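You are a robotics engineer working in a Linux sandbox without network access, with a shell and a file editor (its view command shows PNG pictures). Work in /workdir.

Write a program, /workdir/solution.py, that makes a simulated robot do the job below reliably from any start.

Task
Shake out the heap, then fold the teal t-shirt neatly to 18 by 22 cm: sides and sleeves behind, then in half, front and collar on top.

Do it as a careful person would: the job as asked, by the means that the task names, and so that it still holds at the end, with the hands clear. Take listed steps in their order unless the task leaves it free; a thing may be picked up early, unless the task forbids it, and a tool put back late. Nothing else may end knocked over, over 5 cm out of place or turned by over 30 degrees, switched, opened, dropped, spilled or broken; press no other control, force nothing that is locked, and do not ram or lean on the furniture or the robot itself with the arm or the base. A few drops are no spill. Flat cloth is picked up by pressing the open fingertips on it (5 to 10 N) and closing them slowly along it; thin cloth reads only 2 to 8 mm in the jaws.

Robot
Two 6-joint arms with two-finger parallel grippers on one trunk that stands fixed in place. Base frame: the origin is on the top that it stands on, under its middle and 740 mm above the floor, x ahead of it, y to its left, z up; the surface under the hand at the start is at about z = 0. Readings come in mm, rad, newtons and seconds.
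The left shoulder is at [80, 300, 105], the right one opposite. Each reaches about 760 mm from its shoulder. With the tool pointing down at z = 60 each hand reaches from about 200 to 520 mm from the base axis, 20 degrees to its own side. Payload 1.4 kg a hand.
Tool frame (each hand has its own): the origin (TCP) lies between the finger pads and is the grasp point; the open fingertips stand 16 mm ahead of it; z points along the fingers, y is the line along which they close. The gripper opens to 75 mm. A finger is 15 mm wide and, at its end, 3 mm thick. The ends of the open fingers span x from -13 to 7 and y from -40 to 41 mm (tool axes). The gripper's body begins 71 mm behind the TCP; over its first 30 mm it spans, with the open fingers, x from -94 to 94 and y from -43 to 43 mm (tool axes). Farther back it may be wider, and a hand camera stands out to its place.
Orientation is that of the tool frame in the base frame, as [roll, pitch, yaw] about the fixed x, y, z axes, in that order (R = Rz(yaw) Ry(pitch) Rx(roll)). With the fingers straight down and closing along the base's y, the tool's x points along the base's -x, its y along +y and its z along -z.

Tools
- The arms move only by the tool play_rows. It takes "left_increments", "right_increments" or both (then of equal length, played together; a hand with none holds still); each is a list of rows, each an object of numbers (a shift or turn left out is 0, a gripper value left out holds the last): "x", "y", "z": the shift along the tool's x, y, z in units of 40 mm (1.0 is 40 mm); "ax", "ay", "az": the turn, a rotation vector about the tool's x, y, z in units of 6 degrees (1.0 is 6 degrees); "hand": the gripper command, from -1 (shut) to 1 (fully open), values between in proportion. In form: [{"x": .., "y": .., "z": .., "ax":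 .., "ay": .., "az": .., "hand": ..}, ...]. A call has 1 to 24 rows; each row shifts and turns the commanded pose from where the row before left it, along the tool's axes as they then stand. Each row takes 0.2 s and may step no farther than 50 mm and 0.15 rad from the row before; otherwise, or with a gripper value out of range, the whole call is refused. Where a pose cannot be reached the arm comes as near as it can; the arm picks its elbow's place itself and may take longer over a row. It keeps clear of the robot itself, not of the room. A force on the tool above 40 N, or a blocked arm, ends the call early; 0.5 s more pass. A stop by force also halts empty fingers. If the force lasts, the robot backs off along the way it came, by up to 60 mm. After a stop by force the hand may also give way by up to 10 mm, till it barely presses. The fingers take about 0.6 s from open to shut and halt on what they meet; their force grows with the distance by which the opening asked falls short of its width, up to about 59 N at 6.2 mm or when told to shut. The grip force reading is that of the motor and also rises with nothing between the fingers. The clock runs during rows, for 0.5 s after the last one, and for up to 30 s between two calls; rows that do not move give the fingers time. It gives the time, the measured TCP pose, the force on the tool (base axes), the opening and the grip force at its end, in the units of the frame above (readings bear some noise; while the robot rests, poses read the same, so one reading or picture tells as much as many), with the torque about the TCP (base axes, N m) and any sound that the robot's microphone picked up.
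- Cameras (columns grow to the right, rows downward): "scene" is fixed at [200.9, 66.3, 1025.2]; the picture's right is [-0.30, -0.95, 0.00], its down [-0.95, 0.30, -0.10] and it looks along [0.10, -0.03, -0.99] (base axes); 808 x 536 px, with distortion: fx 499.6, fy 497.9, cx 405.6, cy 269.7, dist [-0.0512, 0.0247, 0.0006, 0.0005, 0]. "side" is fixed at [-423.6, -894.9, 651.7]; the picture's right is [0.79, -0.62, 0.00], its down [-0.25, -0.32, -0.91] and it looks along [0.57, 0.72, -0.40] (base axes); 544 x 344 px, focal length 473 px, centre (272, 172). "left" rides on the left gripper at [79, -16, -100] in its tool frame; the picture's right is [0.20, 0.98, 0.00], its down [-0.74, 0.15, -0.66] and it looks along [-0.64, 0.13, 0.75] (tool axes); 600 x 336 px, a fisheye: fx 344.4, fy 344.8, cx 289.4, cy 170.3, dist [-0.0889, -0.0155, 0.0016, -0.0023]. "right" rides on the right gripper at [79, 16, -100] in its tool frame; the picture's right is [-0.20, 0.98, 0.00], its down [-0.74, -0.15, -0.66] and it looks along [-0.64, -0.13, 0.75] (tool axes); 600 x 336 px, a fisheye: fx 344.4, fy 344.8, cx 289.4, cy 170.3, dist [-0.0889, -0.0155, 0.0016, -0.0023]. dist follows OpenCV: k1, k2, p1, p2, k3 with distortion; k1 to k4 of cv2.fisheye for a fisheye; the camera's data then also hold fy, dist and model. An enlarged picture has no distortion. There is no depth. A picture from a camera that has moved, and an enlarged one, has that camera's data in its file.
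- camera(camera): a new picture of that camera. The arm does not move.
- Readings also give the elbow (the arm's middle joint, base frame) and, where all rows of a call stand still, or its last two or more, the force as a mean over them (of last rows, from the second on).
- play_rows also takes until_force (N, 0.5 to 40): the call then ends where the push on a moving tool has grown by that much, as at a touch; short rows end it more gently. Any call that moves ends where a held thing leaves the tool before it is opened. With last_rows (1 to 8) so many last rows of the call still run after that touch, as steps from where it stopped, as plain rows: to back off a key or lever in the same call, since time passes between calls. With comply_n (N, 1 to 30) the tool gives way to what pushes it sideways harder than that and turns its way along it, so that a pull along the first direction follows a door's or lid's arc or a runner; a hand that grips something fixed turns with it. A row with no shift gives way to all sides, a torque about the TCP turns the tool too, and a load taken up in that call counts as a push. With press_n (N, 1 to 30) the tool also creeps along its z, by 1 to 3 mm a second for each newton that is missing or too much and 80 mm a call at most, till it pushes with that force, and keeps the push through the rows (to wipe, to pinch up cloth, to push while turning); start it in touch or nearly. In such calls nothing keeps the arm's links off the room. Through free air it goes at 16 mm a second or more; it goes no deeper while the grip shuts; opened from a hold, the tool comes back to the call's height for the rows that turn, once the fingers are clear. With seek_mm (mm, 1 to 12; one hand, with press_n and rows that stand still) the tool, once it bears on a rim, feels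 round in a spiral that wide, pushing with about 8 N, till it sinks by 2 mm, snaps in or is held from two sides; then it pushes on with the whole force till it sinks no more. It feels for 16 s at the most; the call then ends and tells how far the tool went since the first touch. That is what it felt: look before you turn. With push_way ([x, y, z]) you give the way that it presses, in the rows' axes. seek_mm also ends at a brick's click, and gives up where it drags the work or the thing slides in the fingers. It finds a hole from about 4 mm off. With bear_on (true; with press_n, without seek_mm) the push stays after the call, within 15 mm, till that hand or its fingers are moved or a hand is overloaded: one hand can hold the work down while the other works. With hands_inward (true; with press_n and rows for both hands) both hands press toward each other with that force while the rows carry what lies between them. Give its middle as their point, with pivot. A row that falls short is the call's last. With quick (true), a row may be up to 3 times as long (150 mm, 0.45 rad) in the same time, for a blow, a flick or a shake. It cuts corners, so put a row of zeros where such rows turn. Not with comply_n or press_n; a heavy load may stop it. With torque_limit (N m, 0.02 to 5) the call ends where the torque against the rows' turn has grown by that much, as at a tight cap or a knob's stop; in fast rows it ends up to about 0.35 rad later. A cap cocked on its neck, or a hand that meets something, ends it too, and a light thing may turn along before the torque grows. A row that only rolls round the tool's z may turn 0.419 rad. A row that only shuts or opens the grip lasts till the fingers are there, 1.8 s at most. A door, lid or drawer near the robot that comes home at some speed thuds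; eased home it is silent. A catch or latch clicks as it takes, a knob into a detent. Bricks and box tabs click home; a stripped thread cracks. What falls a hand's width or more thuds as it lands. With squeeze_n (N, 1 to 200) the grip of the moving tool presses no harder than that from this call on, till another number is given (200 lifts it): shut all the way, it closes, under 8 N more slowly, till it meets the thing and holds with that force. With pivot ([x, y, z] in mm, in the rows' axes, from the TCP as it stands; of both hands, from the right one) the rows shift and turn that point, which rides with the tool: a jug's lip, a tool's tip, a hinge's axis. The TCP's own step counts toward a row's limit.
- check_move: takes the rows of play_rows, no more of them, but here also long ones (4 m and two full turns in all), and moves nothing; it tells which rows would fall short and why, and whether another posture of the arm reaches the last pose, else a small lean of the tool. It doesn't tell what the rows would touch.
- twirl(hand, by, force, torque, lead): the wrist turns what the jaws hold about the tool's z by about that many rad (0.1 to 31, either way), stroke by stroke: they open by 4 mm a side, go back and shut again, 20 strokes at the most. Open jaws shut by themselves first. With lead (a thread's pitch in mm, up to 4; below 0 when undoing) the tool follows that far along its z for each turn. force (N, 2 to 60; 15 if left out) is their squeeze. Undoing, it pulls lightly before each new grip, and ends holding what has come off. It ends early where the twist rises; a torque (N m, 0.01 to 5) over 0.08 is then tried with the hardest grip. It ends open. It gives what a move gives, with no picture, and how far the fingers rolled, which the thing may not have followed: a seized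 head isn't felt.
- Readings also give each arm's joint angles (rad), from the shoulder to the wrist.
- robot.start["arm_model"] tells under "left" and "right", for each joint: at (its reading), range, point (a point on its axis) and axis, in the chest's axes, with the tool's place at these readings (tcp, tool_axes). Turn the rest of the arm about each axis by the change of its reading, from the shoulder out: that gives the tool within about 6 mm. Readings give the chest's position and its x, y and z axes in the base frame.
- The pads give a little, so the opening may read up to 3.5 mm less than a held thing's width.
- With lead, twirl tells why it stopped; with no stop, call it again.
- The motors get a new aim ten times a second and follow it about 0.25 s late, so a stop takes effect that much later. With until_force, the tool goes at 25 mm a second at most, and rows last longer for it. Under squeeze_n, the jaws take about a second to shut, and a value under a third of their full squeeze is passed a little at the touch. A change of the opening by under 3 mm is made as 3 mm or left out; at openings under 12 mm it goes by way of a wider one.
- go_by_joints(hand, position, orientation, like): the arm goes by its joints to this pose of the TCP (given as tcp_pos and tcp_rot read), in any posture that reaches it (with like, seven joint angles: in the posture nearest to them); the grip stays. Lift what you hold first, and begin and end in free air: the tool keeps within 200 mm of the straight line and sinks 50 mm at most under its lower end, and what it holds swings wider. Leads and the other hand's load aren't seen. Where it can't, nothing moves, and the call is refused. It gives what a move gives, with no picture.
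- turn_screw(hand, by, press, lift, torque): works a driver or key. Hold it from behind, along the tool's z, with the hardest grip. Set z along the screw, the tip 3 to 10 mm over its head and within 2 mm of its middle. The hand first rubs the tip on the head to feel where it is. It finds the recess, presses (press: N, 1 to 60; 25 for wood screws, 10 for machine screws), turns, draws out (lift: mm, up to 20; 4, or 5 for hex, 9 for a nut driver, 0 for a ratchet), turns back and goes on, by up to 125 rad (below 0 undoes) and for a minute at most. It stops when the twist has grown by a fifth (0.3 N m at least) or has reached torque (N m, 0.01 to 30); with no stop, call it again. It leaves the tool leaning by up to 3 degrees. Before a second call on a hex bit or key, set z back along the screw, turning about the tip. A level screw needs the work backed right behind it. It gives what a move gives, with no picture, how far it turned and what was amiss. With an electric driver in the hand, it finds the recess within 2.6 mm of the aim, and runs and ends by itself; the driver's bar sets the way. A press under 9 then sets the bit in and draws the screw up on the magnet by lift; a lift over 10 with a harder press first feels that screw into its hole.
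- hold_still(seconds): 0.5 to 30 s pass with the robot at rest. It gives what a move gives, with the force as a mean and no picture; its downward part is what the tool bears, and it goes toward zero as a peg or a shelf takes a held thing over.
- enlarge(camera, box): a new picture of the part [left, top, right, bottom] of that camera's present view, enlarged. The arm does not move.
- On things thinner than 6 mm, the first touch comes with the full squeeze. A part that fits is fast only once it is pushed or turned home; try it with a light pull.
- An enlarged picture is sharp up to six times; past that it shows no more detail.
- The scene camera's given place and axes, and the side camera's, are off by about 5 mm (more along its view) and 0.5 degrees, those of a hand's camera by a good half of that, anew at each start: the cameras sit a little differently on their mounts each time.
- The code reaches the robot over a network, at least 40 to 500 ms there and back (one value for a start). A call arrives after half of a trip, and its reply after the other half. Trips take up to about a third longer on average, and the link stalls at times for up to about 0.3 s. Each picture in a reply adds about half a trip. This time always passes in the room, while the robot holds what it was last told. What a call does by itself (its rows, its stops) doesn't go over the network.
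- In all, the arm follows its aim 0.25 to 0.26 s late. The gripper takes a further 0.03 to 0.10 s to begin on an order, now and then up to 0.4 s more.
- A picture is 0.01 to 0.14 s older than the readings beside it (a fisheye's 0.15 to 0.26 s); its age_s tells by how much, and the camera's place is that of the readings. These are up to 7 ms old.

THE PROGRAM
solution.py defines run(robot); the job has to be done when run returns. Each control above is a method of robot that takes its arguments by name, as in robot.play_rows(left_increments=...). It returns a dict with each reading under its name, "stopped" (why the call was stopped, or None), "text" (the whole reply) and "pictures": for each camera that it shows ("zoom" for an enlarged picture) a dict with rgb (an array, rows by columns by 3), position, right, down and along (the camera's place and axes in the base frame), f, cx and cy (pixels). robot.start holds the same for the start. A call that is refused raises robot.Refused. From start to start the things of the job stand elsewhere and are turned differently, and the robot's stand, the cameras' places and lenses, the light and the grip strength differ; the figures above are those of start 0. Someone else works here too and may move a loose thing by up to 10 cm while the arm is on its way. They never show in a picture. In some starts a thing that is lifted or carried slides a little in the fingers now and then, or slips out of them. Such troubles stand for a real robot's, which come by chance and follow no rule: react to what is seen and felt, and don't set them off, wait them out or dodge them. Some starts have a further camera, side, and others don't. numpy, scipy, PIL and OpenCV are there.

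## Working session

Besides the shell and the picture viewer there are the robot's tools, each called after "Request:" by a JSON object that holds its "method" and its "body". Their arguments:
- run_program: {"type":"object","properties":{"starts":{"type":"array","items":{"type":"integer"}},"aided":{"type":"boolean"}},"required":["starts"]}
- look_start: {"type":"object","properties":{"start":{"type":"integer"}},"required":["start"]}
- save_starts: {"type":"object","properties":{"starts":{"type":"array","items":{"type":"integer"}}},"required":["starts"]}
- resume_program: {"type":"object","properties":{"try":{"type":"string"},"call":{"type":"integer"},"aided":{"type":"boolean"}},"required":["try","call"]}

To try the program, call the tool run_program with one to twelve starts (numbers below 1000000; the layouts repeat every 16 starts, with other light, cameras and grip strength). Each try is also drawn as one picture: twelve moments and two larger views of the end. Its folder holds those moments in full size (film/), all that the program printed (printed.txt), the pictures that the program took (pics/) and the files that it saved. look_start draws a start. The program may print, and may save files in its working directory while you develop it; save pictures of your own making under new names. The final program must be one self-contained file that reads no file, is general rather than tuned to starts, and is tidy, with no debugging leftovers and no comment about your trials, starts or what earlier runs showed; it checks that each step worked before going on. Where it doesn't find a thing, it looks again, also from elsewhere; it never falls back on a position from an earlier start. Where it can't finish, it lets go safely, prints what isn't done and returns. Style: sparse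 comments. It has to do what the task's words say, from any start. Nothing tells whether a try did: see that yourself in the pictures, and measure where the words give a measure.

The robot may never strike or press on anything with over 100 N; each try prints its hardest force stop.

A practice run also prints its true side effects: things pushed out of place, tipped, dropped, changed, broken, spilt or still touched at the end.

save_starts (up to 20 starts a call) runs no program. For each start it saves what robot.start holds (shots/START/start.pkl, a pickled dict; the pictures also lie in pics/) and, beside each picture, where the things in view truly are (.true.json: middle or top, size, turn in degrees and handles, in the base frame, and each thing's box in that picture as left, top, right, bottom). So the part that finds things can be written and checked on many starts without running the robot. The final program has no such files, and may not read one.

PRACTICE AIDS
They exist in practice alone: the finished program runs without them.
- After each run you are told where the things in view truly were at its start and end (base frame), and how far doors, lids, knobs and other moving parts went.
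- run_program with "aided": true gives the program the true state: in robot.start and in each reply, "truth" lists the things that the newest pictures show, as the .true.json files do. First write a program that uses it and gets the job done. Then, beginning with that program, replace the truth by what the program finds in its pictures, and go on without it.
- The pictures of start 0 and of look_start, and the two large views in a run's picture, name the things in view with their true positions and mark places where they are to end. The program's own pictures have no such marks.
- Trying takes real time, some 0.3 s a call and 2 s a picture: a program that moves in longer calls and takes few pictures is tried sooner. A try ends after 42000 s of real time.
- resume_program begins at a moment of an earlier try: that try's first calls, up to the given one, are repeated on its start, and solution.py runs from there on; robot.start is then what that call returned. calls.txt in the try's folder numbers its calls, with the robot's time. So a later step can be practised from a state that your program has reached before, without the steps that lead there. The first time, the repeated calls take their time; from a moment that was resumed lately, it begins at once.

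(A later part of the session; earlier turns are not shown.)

```bash
cd /workdir; cat dev/part1.py
```

```text
"""Shake out a heaped t-shirt and fold it to 18 by 22 cm, front and collar on top.

Lengths are in mm in the base frame. Poses are those of the fingertips.
"""
import re
from collections import namedtuple
from contextlib import suppress

import cv2
import numpy as np
from scipy.spatial.transform import Rotation
from scipy.stats import theilslopes

FOLDED_WIDTH, FOLDED_LENGTH = 180.0, 220.0
STRIP_WIDTH = FOLDED_WIDTH - 8  # the two halves never lie quite flush
SHIRT_LENGTH = 2 * FOLDED_LENGTH - 12
TRAVEL = 78
LAST_BEGINNING, LAST_SHAKE = 410.0, 540.0  # seconds on the clock

SIDES = ("left", "right")
SIGN = {"left": 1.0, "right": -1.0}
OTHER = {"left": "right", "right": "left"}
UP = np.array([0.0, 0.0, 1.0])

Pose = namedtuple("Pose", "tip axes gap", defaults=[None])


class Setback(Exception):
    """A step did not work out; the job goes on from what is then seen and felt."""


def unit(vector):
    return np.asarray(vector, float) / max(np.linalg.norm(vector), 1e-9)


def angle(vector):
    return np.arctan2(vector[1], vector[0])


def heading(turn):
    return np.array([np.cos(turn), np.sin(turn)])


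def spin(vector):
    return cv2.Rodrigues(np.asarray(vector, float))[0]


def turn_between(axes, other):
    return Rotation.from_matrix(axes.T @ other).as_rotvec()


def at(xy, z):
    return np.array([xy[0], xy[1], z], float)


def swing(start, end, low, high, rows):
    """Places and heights of a pinch that turns cloth over; it rises steeply, or the cloth would only slide."""
    high = max(0.45 * (start - end), high)
    turned = (np.pi - np.arcsin(low / high)) * np.arange(1, rows + 1) / rows
    return np.c_[start + (end - start) * (1 - np.cos(turned)) / (1 - np.cos(turned[-1])), high * np.sin(turned)]


def straight(places, values, least=-np.inf, most=np.inf):
    """A line through the credible values, despite strays; level if they lie close together."""
    credible = (values > least) & (values < most)
    places, values = places[credible], values[credible]
    if len(places) < 5:
        return np.poly1d([0.0])
    slope = theilslopes(values, places)[0] if np.ptp(places) > 80 else 0.0
    return np.poly1d([slope, np.median(values - slope * places)])


# ---------------------------------------------------------------- arm geometry

UPPER_ARM, FOREARM, WRIST, ELBOW_BEND = 264.0, 252.3, 74.0, 0.2403
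POST_FOOT = 50.0  # radius of the camera post's foot, at the origin
TCP_TO_TIP = np.array([-3.0, 0.0, 16.0])
TIP_TO_WRIST = np.array([-41.0, 0.0, -182.3])
# Balls round fingertips, fingers, rail, motor and camera, then wrist motor, wrist, elbow and links.
HAND_BALLS = np.array([[0, 0, -12], [-27, 0, -51], [-59, 0, -100], [-41, 0, -156], [82, 0, -116]], float)
RADII = np.array([25, 34, 42, 33, 26, 36, 38, 48] + [36] * 3 + [48] * 3, float)


def shoulder(side):
    return np.array([60.0, 300.0 * SIGN[side], 105.0])


def azimuth(side, point):
    return angle(np.asarray(point)[:2] - shoulder(side)[:2])


def radius(side, point):
    return np.hypot(*(point - shoulder(side))[:2])


def tool_axes(toward, tilt):
    """Fingers tilted from straight down toward a heading; they close level, across it."""
    return spin(UP * toward) @ spin([0.0, np.pi - tilt, 0.0])


def mirrored_axes(side, toward, tilt, roll):
    """Tool axes from degrees as they are for the left hand; the right hand gets their mirror image."""
    toward, tilt, roll = np.radians([toward * SIGN[side], tilt, roll * SIGN[side]])
    return tool_axes(toward, tilt) @ spin(UP * roll)


def posture(side, tip, axes):
    """How far the joints are from their ends, and the centres of the arm's balls."""
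    wrist, root, fingers = tip + axes @ TIP_TO_WRIST, shoulder(side), axes[:, 2]
    q1 = azimuth(side, wrist)
    out, across = at(heading(q1), 0), at(heading(q1 + np.pi / 2), 0)
    pitch = (np.arctan2(fingers @ out, fingers[2]) + 0.4 * np.pi) % (2 * np.pi) - 0.4 * np.pi
    link = out * np.sin(pitch) + UP * np.cos(pitch)
    inner = out * np.cos(pitch) - UP * np.sin(pitch)
    joint = wrist - WRIST * link
    ahead, above = (joint - root) @ out - 20, joint[2] - root[2]
    reach = np.hypot(ahead, above)
    bend = np.arccos(np.clip((reach**2 - UPPER_ARM**2 - FOREARM**2) / (2 * UPPER_ARM * FOREARM), -1, 1))
    q2 = np.arctan2(ahead, above) - np.arctan2(FOREARM * np.sin(bend), UPPER_ARM + FOREARM * np.cos(bend))
    q3 = bend + ELBOW_BEND
    q5 = np.arcsin(np.clip(fingers @ across, -1, 1))
    q6 = np.arctan2(axes[:, 0] @ np.cross(fingers, inner), axes[:, 0] @ inner)
    slack = min((UPPER_ARM + FOREARM - reach) / 150, q2 + 1.536, 2.059 - q2, 3.054 - q3,
                1.536 - abs(pitch - q2 - q3), 1.536 - abs(q5), 2.059 - abs(q6), 2.0 - abs(q1),
                ((wrist - root) @ out - 25) / 150)
    elbow = root + 20 * out + UPPER_ARM * (out * np.sin(q2) + UP * np.cos(q2))
    links = [elbow + np.outer([0.25, 0.5, 0.75], end - elbow) for end in (joint, root + 20 * out)]
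    return slack, np.vstack([HAND_BALLS @ axes.T + tip, wrist - 72 * inner, joint, elbow, *links]), q6


def room(side, tip, axes, wall):
    """Least leeway to joint ends, wall, table, camera post and arm base (rad, or 100 mm)."""
    slack, balls, _ = posture(side, tip, axes)
    x, y, z = balls[:8].T
    gaps = [wall - (balls[1:, 0] + RADII[1:]).max() - 12, wall - tip[0] - 8,
            (balls[2:, 2] - RADII[2:]).min() + 8,
            (np.hypot(x + np.maximum(z - 100, 0) / 2, y) - RADII[:8] - np.interp(z, [60, 90], [POST_FOOT, 32])).min(),
            (np.hypot(*(balls - shoulder(side))[:8, :2].T) - RADII[:8])[z < 170].min(initial=999) - 65,
            radius(side, tip) - 125]
    return min(slack, min(gaps) / 100)


def between(balls, others):
    return (np.linalg.norm(balls[:, None] - others, axis=2) - RADII[:, None] - RADII).min()


def leant(side, tip, axes, wall, need):
    """The axes, leant in the arm's plane as little as gives the leeway needed."""
    hinge = at(heading(azimuth(side, tip) - np.pi / 2), 0)
    best, most = axes, -np.inf
    for lean in sorted(np.arange(-0.8, 2.2, 0.04), key=abs):
        tried = spin(hinge * lean) @ axes
        leeway = room(side, tip, tried, wall)
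        if leeway >= need:
            return tried
        if leeway > most + 0.004:
            best, most = tried, leeway
    return best


def pinch_axes(side, xy, closing, wall, other_arm):
    """Best axes for a pinch that closes along about this heading, or None if out of reach."""
    tip, best, least = at(xy, 0), None, np.inf
    for off in np.linspace(-0.5, 0.5, 5):
        for toward in (closing + off - np.pi / 2, closing + off + np.pi / 2):
            for tilt in np.radians([0, 7, 14, 21, 28, 34, -7, -14, -21, -28]):
                axes = tool_axes(toward, tilt)
                _, balls, roll = posture(side, tip, axes)
                cost = abs(tilt) + 0.15 * abs(roll) + 1.5 * abs(off)
                if cost > least:
                    continue
                leeway = min(room(side, tip, axes, wall), posture(side, tip + 40 * UP, axes)[0],
                             between(balls, other_arm) / 200)
                cost += 20 * max(0.0, 0.12 - leeway)
                if leeway > 0.02 and cost < least:
                    best, least = axes, cost
    return best


# ---------------------------------------------------------------- moving

class Arms:
    """Plays way points as rows and keeps track of the commanded poses."""

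    def __init__(self, robot, wall):
        self.robot, self.state, self.wall = robot, robot.start, wall
        self.aim = {side: self.pose(side) for side in SIDES}
        self.unsure = set()  # hands whose aim is known only roughly since a move was cut short

    def pose(self, side):
        axes = Rotation.from_euler("xyz", self.state[side + "_tcp_rot"]).as_matrix()
        return Pose(np.array(self.state[side + "_tcp_pos"]) + axes @ TCP_TO_TIP, axes)

    def tip(self, side):
        return self.pose(side).tip

    def lag(self, side):
        return self.aim[side].tip - self.tip(side)

    def swivel_lag(self, side):
        """The part of the lag that comes from friction in the first joint; it lasts through a descent."""
        across = at(heading(azimuth(side, self.tip(side)) + np.pi / 2), 0)
        return across * np.clip(self.lag(side) @ across, -14, 14)

    def balls(self, side):
        return posture(side, *self.pose(side)[:2])[1]

    def holds(self, side, least=0.3):
        return least < self.state[side + "_opening"] < 20

    def free(self, side, tip, gap=None, tilt=0.0):
        """A pose with the fingers in the arm's plane, as near to this tilt as it can hold them there."""
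        tip = np.array(tip, float)
        return Pose(tip, leant(side, tip, tool_axes(azimuth(side, tip), tilt), self.wall, 0.1), gap)

    def like(self, side, tip, axes=None, gap=None):
        """A pose with the given or present axes, leant only if the place calls for it."""
        tip = np.array(tip, float)
        return Pose(tip, leant(side, tip, self.aim[side].axes if axes is None else axes, self.wall - 8, 0.02), gap)

    def parked(self, side, gap=None):
        return self.free(side, [290, 410 * SIGN[side], 165], gap)

    def pair(self, x, half_span, z, **pace):
        return dict({side: self.free(side, [x, half_span * SIGN[side], z]) for side in SIDES}, **pace)

    def path(self, steps):
        """Poses row by row, round the arm's base. A step holds a pose per side, and "rows" or "pace" in mm a row."""
        sides = [side for side in SIDES if any(side in step for step in steps)]
        poses = {side: [self.aim[side]] for side in sides}
        for step in steps:
            legs, rows = {}, 1
            for side in sides:
                start = poses[side][-1]._replace(gap=None)
                end = step.get(side, start)
                # Turns are taken relative to the arm's plane, so the wrist never goes the long way round.
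                first, last = (spin(-UP * azimuth(side, pose.tip)) @ pose.axes for pose in (start, end))
                legs[side] = start, end, first, turn_between(first, last)
                turn = max(np.linalg.norm(legs[side][3]), np.linalg.norm(turn_between(start.axes, end.axes)))
                rows = max(rows, np.linalg.norm(end.tip - start.tip) / step.get("pace", 70), turn / 0.24)
            rows = step.get("rows") or int(np.ceil(rows))
            for side, (start, end, first, turn) in legs.items():
                nearest = min(175, radius(side, start.tip), radius(side, end.tip))
                for share in np.arange(1, rows) / rows:
                    tip = start.tip + (end.tip - start.tip) * share
                    tip += max(0, nearest - radius(side, tip)) * at(heading(azimuth(side, tip)), 0)
                    axes = spin(UP * azimuth(side, tip)) @ first @ spin(turn * share)
                    poses[side].append(self.like(side, tip, axes, end.gap) if side in step else start)
                poses[side].append(end)
        return {side: row_poses[1:] for side, row_poses in poses.items()}

    @staticmethod
    def row(start, end, longest=148.0, widest=0.44):
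        """A row from one pose toward another, the pose it ends in, and whether it needs haste."""
        turn = turn_between(start.axes, end.axes)
        turn *= min(1, widest / (np.linalg.norm(turn) + 1e-9))
        axes, tcp = start.axes @ spin(turn), start.tip - start.axes @ TCP_TO_TIP
        shift = start.axes.T @ (end.tip - axes @ TCP_TO_TIP - tcp)
        shift *= min(1, longest / (np.linalg.norm(shift) + 1e-9))
        row = dict(zip(("x", "y", "z", "ax", "ay", "az"), np.r_[shift / 40, np.degrees(turn) / 6].tolist()))
        if end.gap is not None:
            row["hand"] = end.gap / 37.5 - 1
        quick = np.linalg.norm(shift) > 49.5 or np.linalg.norm(turn) > 0.148
        return row, Pose(tcp + start.axes @ shift + axes @ TCP_TO_TIP, axes), bool(quick)

    def reaches(self, *steps):
        """Asks the robot whether it can go through the steps."""
        rows = {}
        for side, poses in self.path(steps).items():
            poses = [self.aim[side]] + poses[::-(len(poses) // 24 + 1)][::-1]
            rows[side + "_increments"] = [self.row(*leg, 999, 9)[0] for leg in zip(poses, poses[1:])]
        return "fall short" not in self.robot.check_move(**rows)["text"]

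    def move(self, *steps, holding=()):
        """Go through the steps; raises Setback if stopped, short of the end, or empty-handed."""
        path = self.path(steps)
        for first in range(0, len(next(iter(path.values()))), 24):
            rows, quick, before = {side + "_increments": [] for side in path}, False, dict(self.aim)
            for side, poses in path.items():
                for pose in poses[first:first + 24]:
                    row, self.aim[side], long = self.row(self.aim[side], pose)
                    rows[side + "_increments"].append(row)
                    quick |= long
            try:
                self.state = self.robot.play_rows(quick=quick, **rows)
            except self.robot.Refused as refusal:
                self.aim = before
                raise Setback(f"a move was refused: {refusal}")
            if self.state["stopped"]:
                self.aim.update({side: self.pose(side) for side in path})
                self.unsure.update(path)
                raise Setback(f"a move ended early: {self.state['stopped']}")
            short = dict(re.findall(r"(left|right) hand out of reach\D*(\d+)", self.state["text"]))
            if short:
                self.unsure.update(path)
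                last = first + min(map(int, short.values())) - 1
                for side, poses in path.items():
                    self.aim[side] = self.pose(side) if side in short else poses[last]._replace(gap=None)
                if any(np.linalg.norm(self.aim[side].tip - poses[-1].tip) > 25 for side, poses in path.items()):
                    raise Setback("a move fell short")
        for side in holding:
            if not self.holds(side):
                raise Setback(f"the {side} hand holds no cloth")

    def reset_aim(self, sides):
        """Gives parked hands whose aim is unsure a known one."""
        for side in self.unsure.intersection(sides):
            tip, axes, _ = self.parked(side)
            with suppress(self.robot.Refused):
                self.state = self.robot.go_by_joints(
                    hand=side, position=(tip - axes @ TCP_TO_TIP).tolist(), like=list(self.state[side + "_joint angles"]),
                    orientation=Rotation.from_matrix(axes).as_euler("xyz").tolist())
                self.aim[side] = Pose(tip, axes)
                self.unsure.remove(side)


# ---------------------------------------------------------------- seeing

CORNER = np.array([-40.0, -520.0])  # place of the top view's first pixel; a pixel is 1 mm
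VIEW_SHAPE = (700, 1040)
CLOTH_HEIGHT = 5.0


def disc(size):
    return cv2.getStructuringElement(cv2.MORPH_ELLIPSE, (2 * size + 1, 2 * size + 1))


def teal_in(image):
< truncated lines 330-436 >
...ngle(inward) + np.pi / 2
            merit = np.where(np.hypot(*(self.outline - place).T) < 70, -np.inf, merit)

    def sharpness(self, scale=15):
        return 0.5 - self.sample(cv2.GaussianBlur(np.float32(self.cloth), (0, 0), scale), self.outline)

    def lobes(self, shun=None):
        """Parts that stick out of the heap and are wide enough to pinch by themselves."""
        bulk = cv2.morphologyEx(self.cloth, cv2.MORPH_OPEN, disc(48))
        wide = cv2.dilate(cv2.morphologyEx(self.cloth, cv2.MORPH_OPEN, disc(14)), disc(2))
        if bulk.any():
            merit = self.sample(cv2.distanceTransform(1 - bulk, cv2.DIST_L2, 5), self.outline)
        else:
            merit = np.hypot(*(self.outline - self.points.mean(axis=0)).T)
        merit = (merit + 150 * self.sharpness()) * self.sample(wide, self.outline)
        if shun is not None:
            merit = merit - 500 * (np.hypot(*(self.outline - shun[:2]).T) < 100)
        return self.corners(merit, 15)

    def tail(self, hand):
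        merit = np.hypot(*(self.outline - hand[:2]).T) + 150 * self.sharpness()
        return next(self.corners(merit, 21))

    def hanging_corners(self, hand, other):
        """Corners of the cloth that trails from two hands, those on the first hand's side favoured."""
        along = unit(hand[:2] - other[:2])
        offset = self.outline - (hand[:2] + other[:2]) / 2
        depth = abs(offset @ [along[1], -along[0]])
        merit = depth + 0.1 * offset @ along + 600 * self.sharpness(18)
        return self.corners(merit - 300 * (depth < 0.55 * depth.max()), 10)

    def square_end(self):
        """Left and right corner of a hem-like square end that faces the robot, and how well it fits."""
        signs = np.where(self.cloth, 1.0, -1.0) * ~self.hidden
        signs = np.pad(np.float32(signs[::4, ::4]), 50)
        x, y = 4.0 * np.mgrid[-50:51, -50:51]
        best = (-1.0, None)
        for turn in np.radians(np.arange(-40, 41, 2.5)):
            ahead, across = heading(turn), heading(turn + np.pi / 2)
            deep, wide = x * ahead[0] + y * ahead[1], abs(x * across[0] + y * across[1])
            for half in (135, 143, 151, 159):
                inside = np.minimum(deep, half - wide)
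                pattern = np.float32(np.sign(inside) * (abs(abs(inside) - 12) < 8) * (deep < 110))
                match = cv2.matchTemplate(signs, pattern / abs(pattern).sum(), cv2.TM_CCORR)
                if match.max() > best[0]:
                    middle = 4 * np.array(np.unravel_index(match.argmax(), match.shape)) + CORNER
                    best = match.max(), {side: middle + SIGN[side] * half * across for side in SIDES}
        return best[1], best[0]

    def extreme(self, near, within, way):
        """The outline's point farthest along a way within a circle, or the circle's centre."""
        points = self.outline[np.hypot(*(self.outline - near).T) < within]
        if not len(points):
            return near
        return points[points @ way > (points @ way).max() - 1.5].mean(axis=0)

    def neck(self, near):
        """The middle between the collar's two points."""
        return np.mean([self.extreme(near + [0, 65 * sign], 60, unit([1, 0.2 * sign])) for sign in SIGN.values()], axis=0)

    def border(self, origin, along, outward, first, last):
        """Stations along a line and how far out the cloth reaches there; hidden ones are left out."""
        s, out = (self.outline - origin) @ along, (self.outline - origin) @ outward
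        bands = (np.flatnonzero(abs(s - station) < 3) for station in np.arange(first, last, 6))
        found = np.array([band[out[band].argmax()] for band in bands if len(band)], int)
        found = found[self.in_view[found]]
        return s[found], out[found]

    def packet(self):
        """Area of the silhouette's hull, and of the print that shows well inside it."""
        hull = cv2.convexHull(np.int32(self.outline - CORNER)[:, ::-1].copy())
        inside = cv2.fillConvexPoly(np.zeros_like(self.teal), hull, 1)
        return inside.sum(), (cv2.erode(inside, disc(15)) > self.teal).sum()

    def differs(self, earlier):
        return cv2.erode(np.uint8((self.cloth > earlier.cloth) & ~earlier.hidden), disc(5)).sum() > 400


class Frame:
    """Axes of the shirt lying lengthwise: s from the hem toward the collar, v to the left."""

    def __init__(self, view, folded=(), half_width=None):
        near, far = view.points[:, 0].min(initial=999), view.points[:, 0].max(initial=0)
        if far - near < 200:
            raise Setback("the shirt does not lie lengthwise")
        self.origin, self.along, self.across = np.array([near, 0.0]), heading(0), heading(np.pi / 2)
        edges = {side: SIGN[side] * straight(*self.side(view, side, 380 if side in folded else 220)) for side in SIDES}
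        middle, self.half_width = (edges["left"] + edges["right"]) / 2, (edges["left"] - edges["right"]) / 2
        if len(folded) == 1:
            middle = edges[OTHER[folded[0]]] + SIGN[folded[0]] * half_width
        waist, neck = self.world(110, middle(110)), self.world(far - near, middle(far - near))
        if len(folded) < 2 and not view.overhangs:
            neck = view.neck(neck)
        self.origin, self.along = waist, unit(neck - waist)
        self.across = heading(angle(self.along) + np.pi / 2)
        self.origin = self.world(-straight(*self.end(view, -1))(0), 0)
        s, v = self.local(view.points).T
        self.length = SHIRT_LENGTH if view.overhangs else s[abs(v) < 70].max(initial=0)
        self.crease_length = min(self.length - 45, view.table_edge - 65 - self.origin[0])

    def local(self, points):
        return (points - self.origin) @ np.array([self.along, self.across]).T

    def world(self, s, v):
        return self.origin + s * self.along + v * self.across

    def side(self, view, side, last, first=25):
        return view.border(self.origin, self.along, self.across * SIGN[side], first, last)

    def end(self, view, sign):
        return view.border(self.origin, self.across, self.along * sign, -66, 67)

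    def reach(self, view, side, s):
        """How far the cloth reaches to one side at a station, or beside it where that is hidden."""
        for span in (6, 18, 36, 72):
            out = self.side(view, side, s + span + 1, s - span)[1]
            if len(out):
                return out.max()
        raise Setback("the shirt's edge is not to be seen")


# ---------------------------------------------------------------- folds

class SideFold:
    """One hand turns the sleeve over while the other comes across and turns the edge near the hem.

    Places are pairs of distance from the shirt's middle and height.
    """

    POSTURES = (45, 17, -41), (45, 13, -45), (38, 10, -41), (60, 12, -41), (75, 8, -35), (92, 0, -33)

    def __init__(self, arms, view, frame, side, stance):
        self.arms, self.frame, self.side, self.helper = arms, frame, side, OTHER[side]
        near, self.lean, self.toward = stance
        on_table = view.table_edge - 32 - frame.world(0, 180 * SIGN[side])[0]
        self.station = {side: min(frame.length - 125, on_table), self.helper: near}
        edge = {hand: frame.reach(view, side, s) for hand, s in self.station.items()}
        # The crossing hand leans outward, for its outer finger has to scrape the table.
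        self.grip = self.step({side: (edge[side] - 5, 0), self.helper: (edge[self.helper] - 8, 0)}, -0.11, 36)
        self.cramped = between(*(posture(hand, *self.grip[hand][:2])[1] for hand in SIDES)) < 14

        # The second crease makes up for the first. The bunched sleeve takes up some cloth.
        self.opposite = frame.side(view, self.helper, frame.crease_length)
        opposite = straight(*self.opposite, most=115)
        self.line, self.arcs = {}, {}
        for hand, widest, taken_up, low in ((side, 90, 42, 25), (self.helper, 96, 16, 28)):
            start, across = edge[hand] - 13, opposite(self.station[hand])
            self.line[hand] = np.clip(STRIP_WIDTH - across, 78, widest) if across > 50 else STRIP_WIDTH / 2
            self.arcs[hand] = swing(start, min(2 * self.line[hand] - start + taken_up, start - 88), low, 64, 9)
        self.end = {hand: arc[-1] for hand, arc in self.arcs.items()}

    def step(self, places, share=1, gap=None, **pace):
        sign, turn = SIGN[self.side], spin(UP * angle(self.frame.along))
        axes = {self.side: spin([sign * (0.04 + 0.1 * share), 0, 0]) @ mirrored_axes(self.side, self.toward, 12, 0),
                self.helper: spin([0, np.radians(self.lean), 0]) @ mirrored_axes(self.helper, -90, 45 * share, -90)}
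        return dict({hand: self.arms.like(hand, at(self.frame.world(self.station[hand], v * sign), z), turn @ axes[hand], gap)
                     for hand, (v, z) in places.items()}, **pace)

    def carry(self):
        return [self.step({hand: self.arcs[hand][row] for hand in SIDES}, (row + 1) / 9) for row in range(9)]

    def draw_in(self, view):
        """Steps that roll the crease farther in where it is seen to lie too far out."""
        s, out = self.frame.side(view, self.helper, 245)
        slid = np.median(np.interp(s, *self.opposite) - out) if len(s) > 3 else 7  # a pinch draws the shirt toward it
        s, out = self.frame.side(view, self.side, 190)
        steps = []
        for hand, part in ((self.helper, s < 90), (self.side, s > 130)):
            excess = np.median(out[part]) - slid - self.line[hand] if part.sum() > 2 else 0
            if excess > 7:
                self.end[hand] = self.end[hand] - (min(2 * excess - 6, 45), 0)
                steps = [self.step(self.end, pace=15)]
        return steps

    def leave(self):
        """The fingers open a little and slide out inward, clear of the layer below."""
        sleeve, hem = self.end[self.side], self.end[self.helper]
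        return [self.step(self.end, gap=28),
                self.step({self.side: sleeve + (-35, 0), self.helper: hem + (-28, 6)}, pace=15),
                self.step({self.side: (sleeve[0] + 10, 100), self.helper: (-100, 90)})]


class Tuck:
    """One hand turns in a sleeve, shoulder or hem corner that sticks out of the folded strip."""

    def __init__(self, arms, view, frame, side):
        self.arms, self.frame, self.side = arms, frame, side
        s, out = frame.side(view, side, frame.length, 10)
        if len(s) < 20:
            raise Setback("the strip's edge is not to be seen")
        excess = (out - max(np.median(out), 84)) * ((s < 70) | (s > frame.length - 140))
        farthest = excess > excess.max() - 2
        self.needed, self.station, edge = excess.max() > 12, np.median(s[farthest]), out[farthest].mean()
        self.grip = self.step(edge - 5, 0, 36)
        self.arc = swing(edge - 13, edge - TRAVEL, 26, 44, 6)

    def step(self, v, z, gap=None, **pace):
        place = at(self.frame.world(self.station, v * SIGN[self.side]), z)
        axes = spin(UP * angle(self.frame.along)) @ mirrored_axes(self.side, -41, 12, 0)
        return {self.side: self.arms.like(self.side, place, axes, gap), **pace}

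    def steps(self):
        v, z = self.arc[-1]
        return [*(self.step(*place) for place in self.arc), self.step(v, z, 28), self.step(v - 30, z + 4, pace=15),
                self.step(v, 100)]


class HalfFold:
    """Both hands carry the shoulders to the hem, low, so that the sleeves stay in.

    Places are pairs of distance from the hem and height.
    """

    POSTURES = (-70, 26, 8), (-70, 28, 0), (-55, 28, 0), (-55, 16, 0), (-50, 4, 0)
    GRIP, WAIST_GRIP = np.array([-39, 34, 0]), (-55, 28, 0)

    def __init__(self, arms, frame, stations, posture, short=0):
        self.arms, self.frame, self.posture = arms, frame, np.array(posture)
        self.held = {side: (s, frame.local(arms.tip(side)[:2])[1]) for side, s in stations.items()}
        self.end = {side: np.array([2 * FOLDED_LENGTH + short - s, 18]) for side, s in stations.items()}

    @staticmethod
    def grip(arms, frame, places, posture, z):
        axes = {side: spin(UP * angle(frame.along)) @ mirrored_axes(side, *posture) for side in SIDES}
        return {side: arms.like(side, at(frame.world(*places[side]), z), axes[side], 36) for side in SIDES}

    @classmethod
    def at_shoulders(cls, arms, view, frame):
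        """A grip close beside the collar; cloth beyond the fingers would flip back in the fold."""
        middle = np.clip(frame.local(view.neck(frame.world(frame.length, 0)))[1], -10, 10)
        places = {}
        for side in SIDES:
            v = middle + 65 * SIGN[side]
            edge = view.border(frame.origin, frame.across, frame.along, v - 3, v + 4)[1]
            if view.overhangs or not len(edge):
                raise Setback(f"the {side} shoulder is not to be seen")
            places[side] = edge.mean() - 12, v
        return cls.grip(arms, frame, places, cls.GRIP, 0)

    @classmethod
    def at_waist(cls, arms, view, frame):
        places = {side: (225, SIGN[side] * max(frame.reach(view, side, 225) - 22, 58)) for side in SIDES}
        return cls.grip(arms, frame, places, cls.WAIST_GRIP, 6)

    def step(self, places, share=1, gap=None, **pace):
        poses = {}
        for side, (s, z) in places.items():
            # Arms that draw back trail their aims toward each other, which would slacken the collar.
            place = self.frame.world(s, self.held[side][1] + 4 * SIGN[side] * share)
            # The tilt keeps the wrist between its own base and the other wrist.
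            aside = SIGN[side] * place[1]
            posture = self.posture + (0, np.clip(0.4 * (np.clip(aside, 64, 75) - aside), -self.posture[1], 10), 0)
            toward, tilt, lean = self.GRIP + (posture - self.GRIP) * share
            axes = spin([0, -np.radians(lean), 0]) @ mirrored_axes(side, toward, tilt, 0)
            poses[side] = self.arms.like(side, at(place, z), spin(UP * angle(self.frame.along) * (1 - share)) @ axes, gap)
        return dict(poses, **pace)

    def carry(self):
        return [self.step({side: self.end[side] + (87, 62) for side in SIDES}, 0.8, pace=30), self.step(self.end, pace=20)]

    def pleat(self, way):
        """From a hold halfway along the strip, lays its lower part in a pleat that shortens it."""
        self.end = {side: np.array([s - way, 34]) for side, (s, _) in self.held.items()}
        return [self.step({side: (s - 0.3 * way, 62) for side, (s, _) in self.held.items()}, 0.3, pace=20),
                self.step({side: self.end[side] + (10, 22) for side in SIDES}, 0.9, pace=20), self.step(self.end, pace=20)]

    def leave(self, slide=-22):
        """The fingers open a little, stroke the cloth's end flat and rise clear of it."""
        slid = self.step({side: self.end[side] + (slide, -3) for side in SIDES}, gap=22, pace=12)
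        clear = {side: self.arms.like(side, slid[side].tip + [2, 22 * SIGN[side], 70], mirrored_axes(side, -58, 27, 0), 22)
                 for side in SIDES}
        return [self.step(self.end, gap=22), slid, dict(clear, pace=24)]
```

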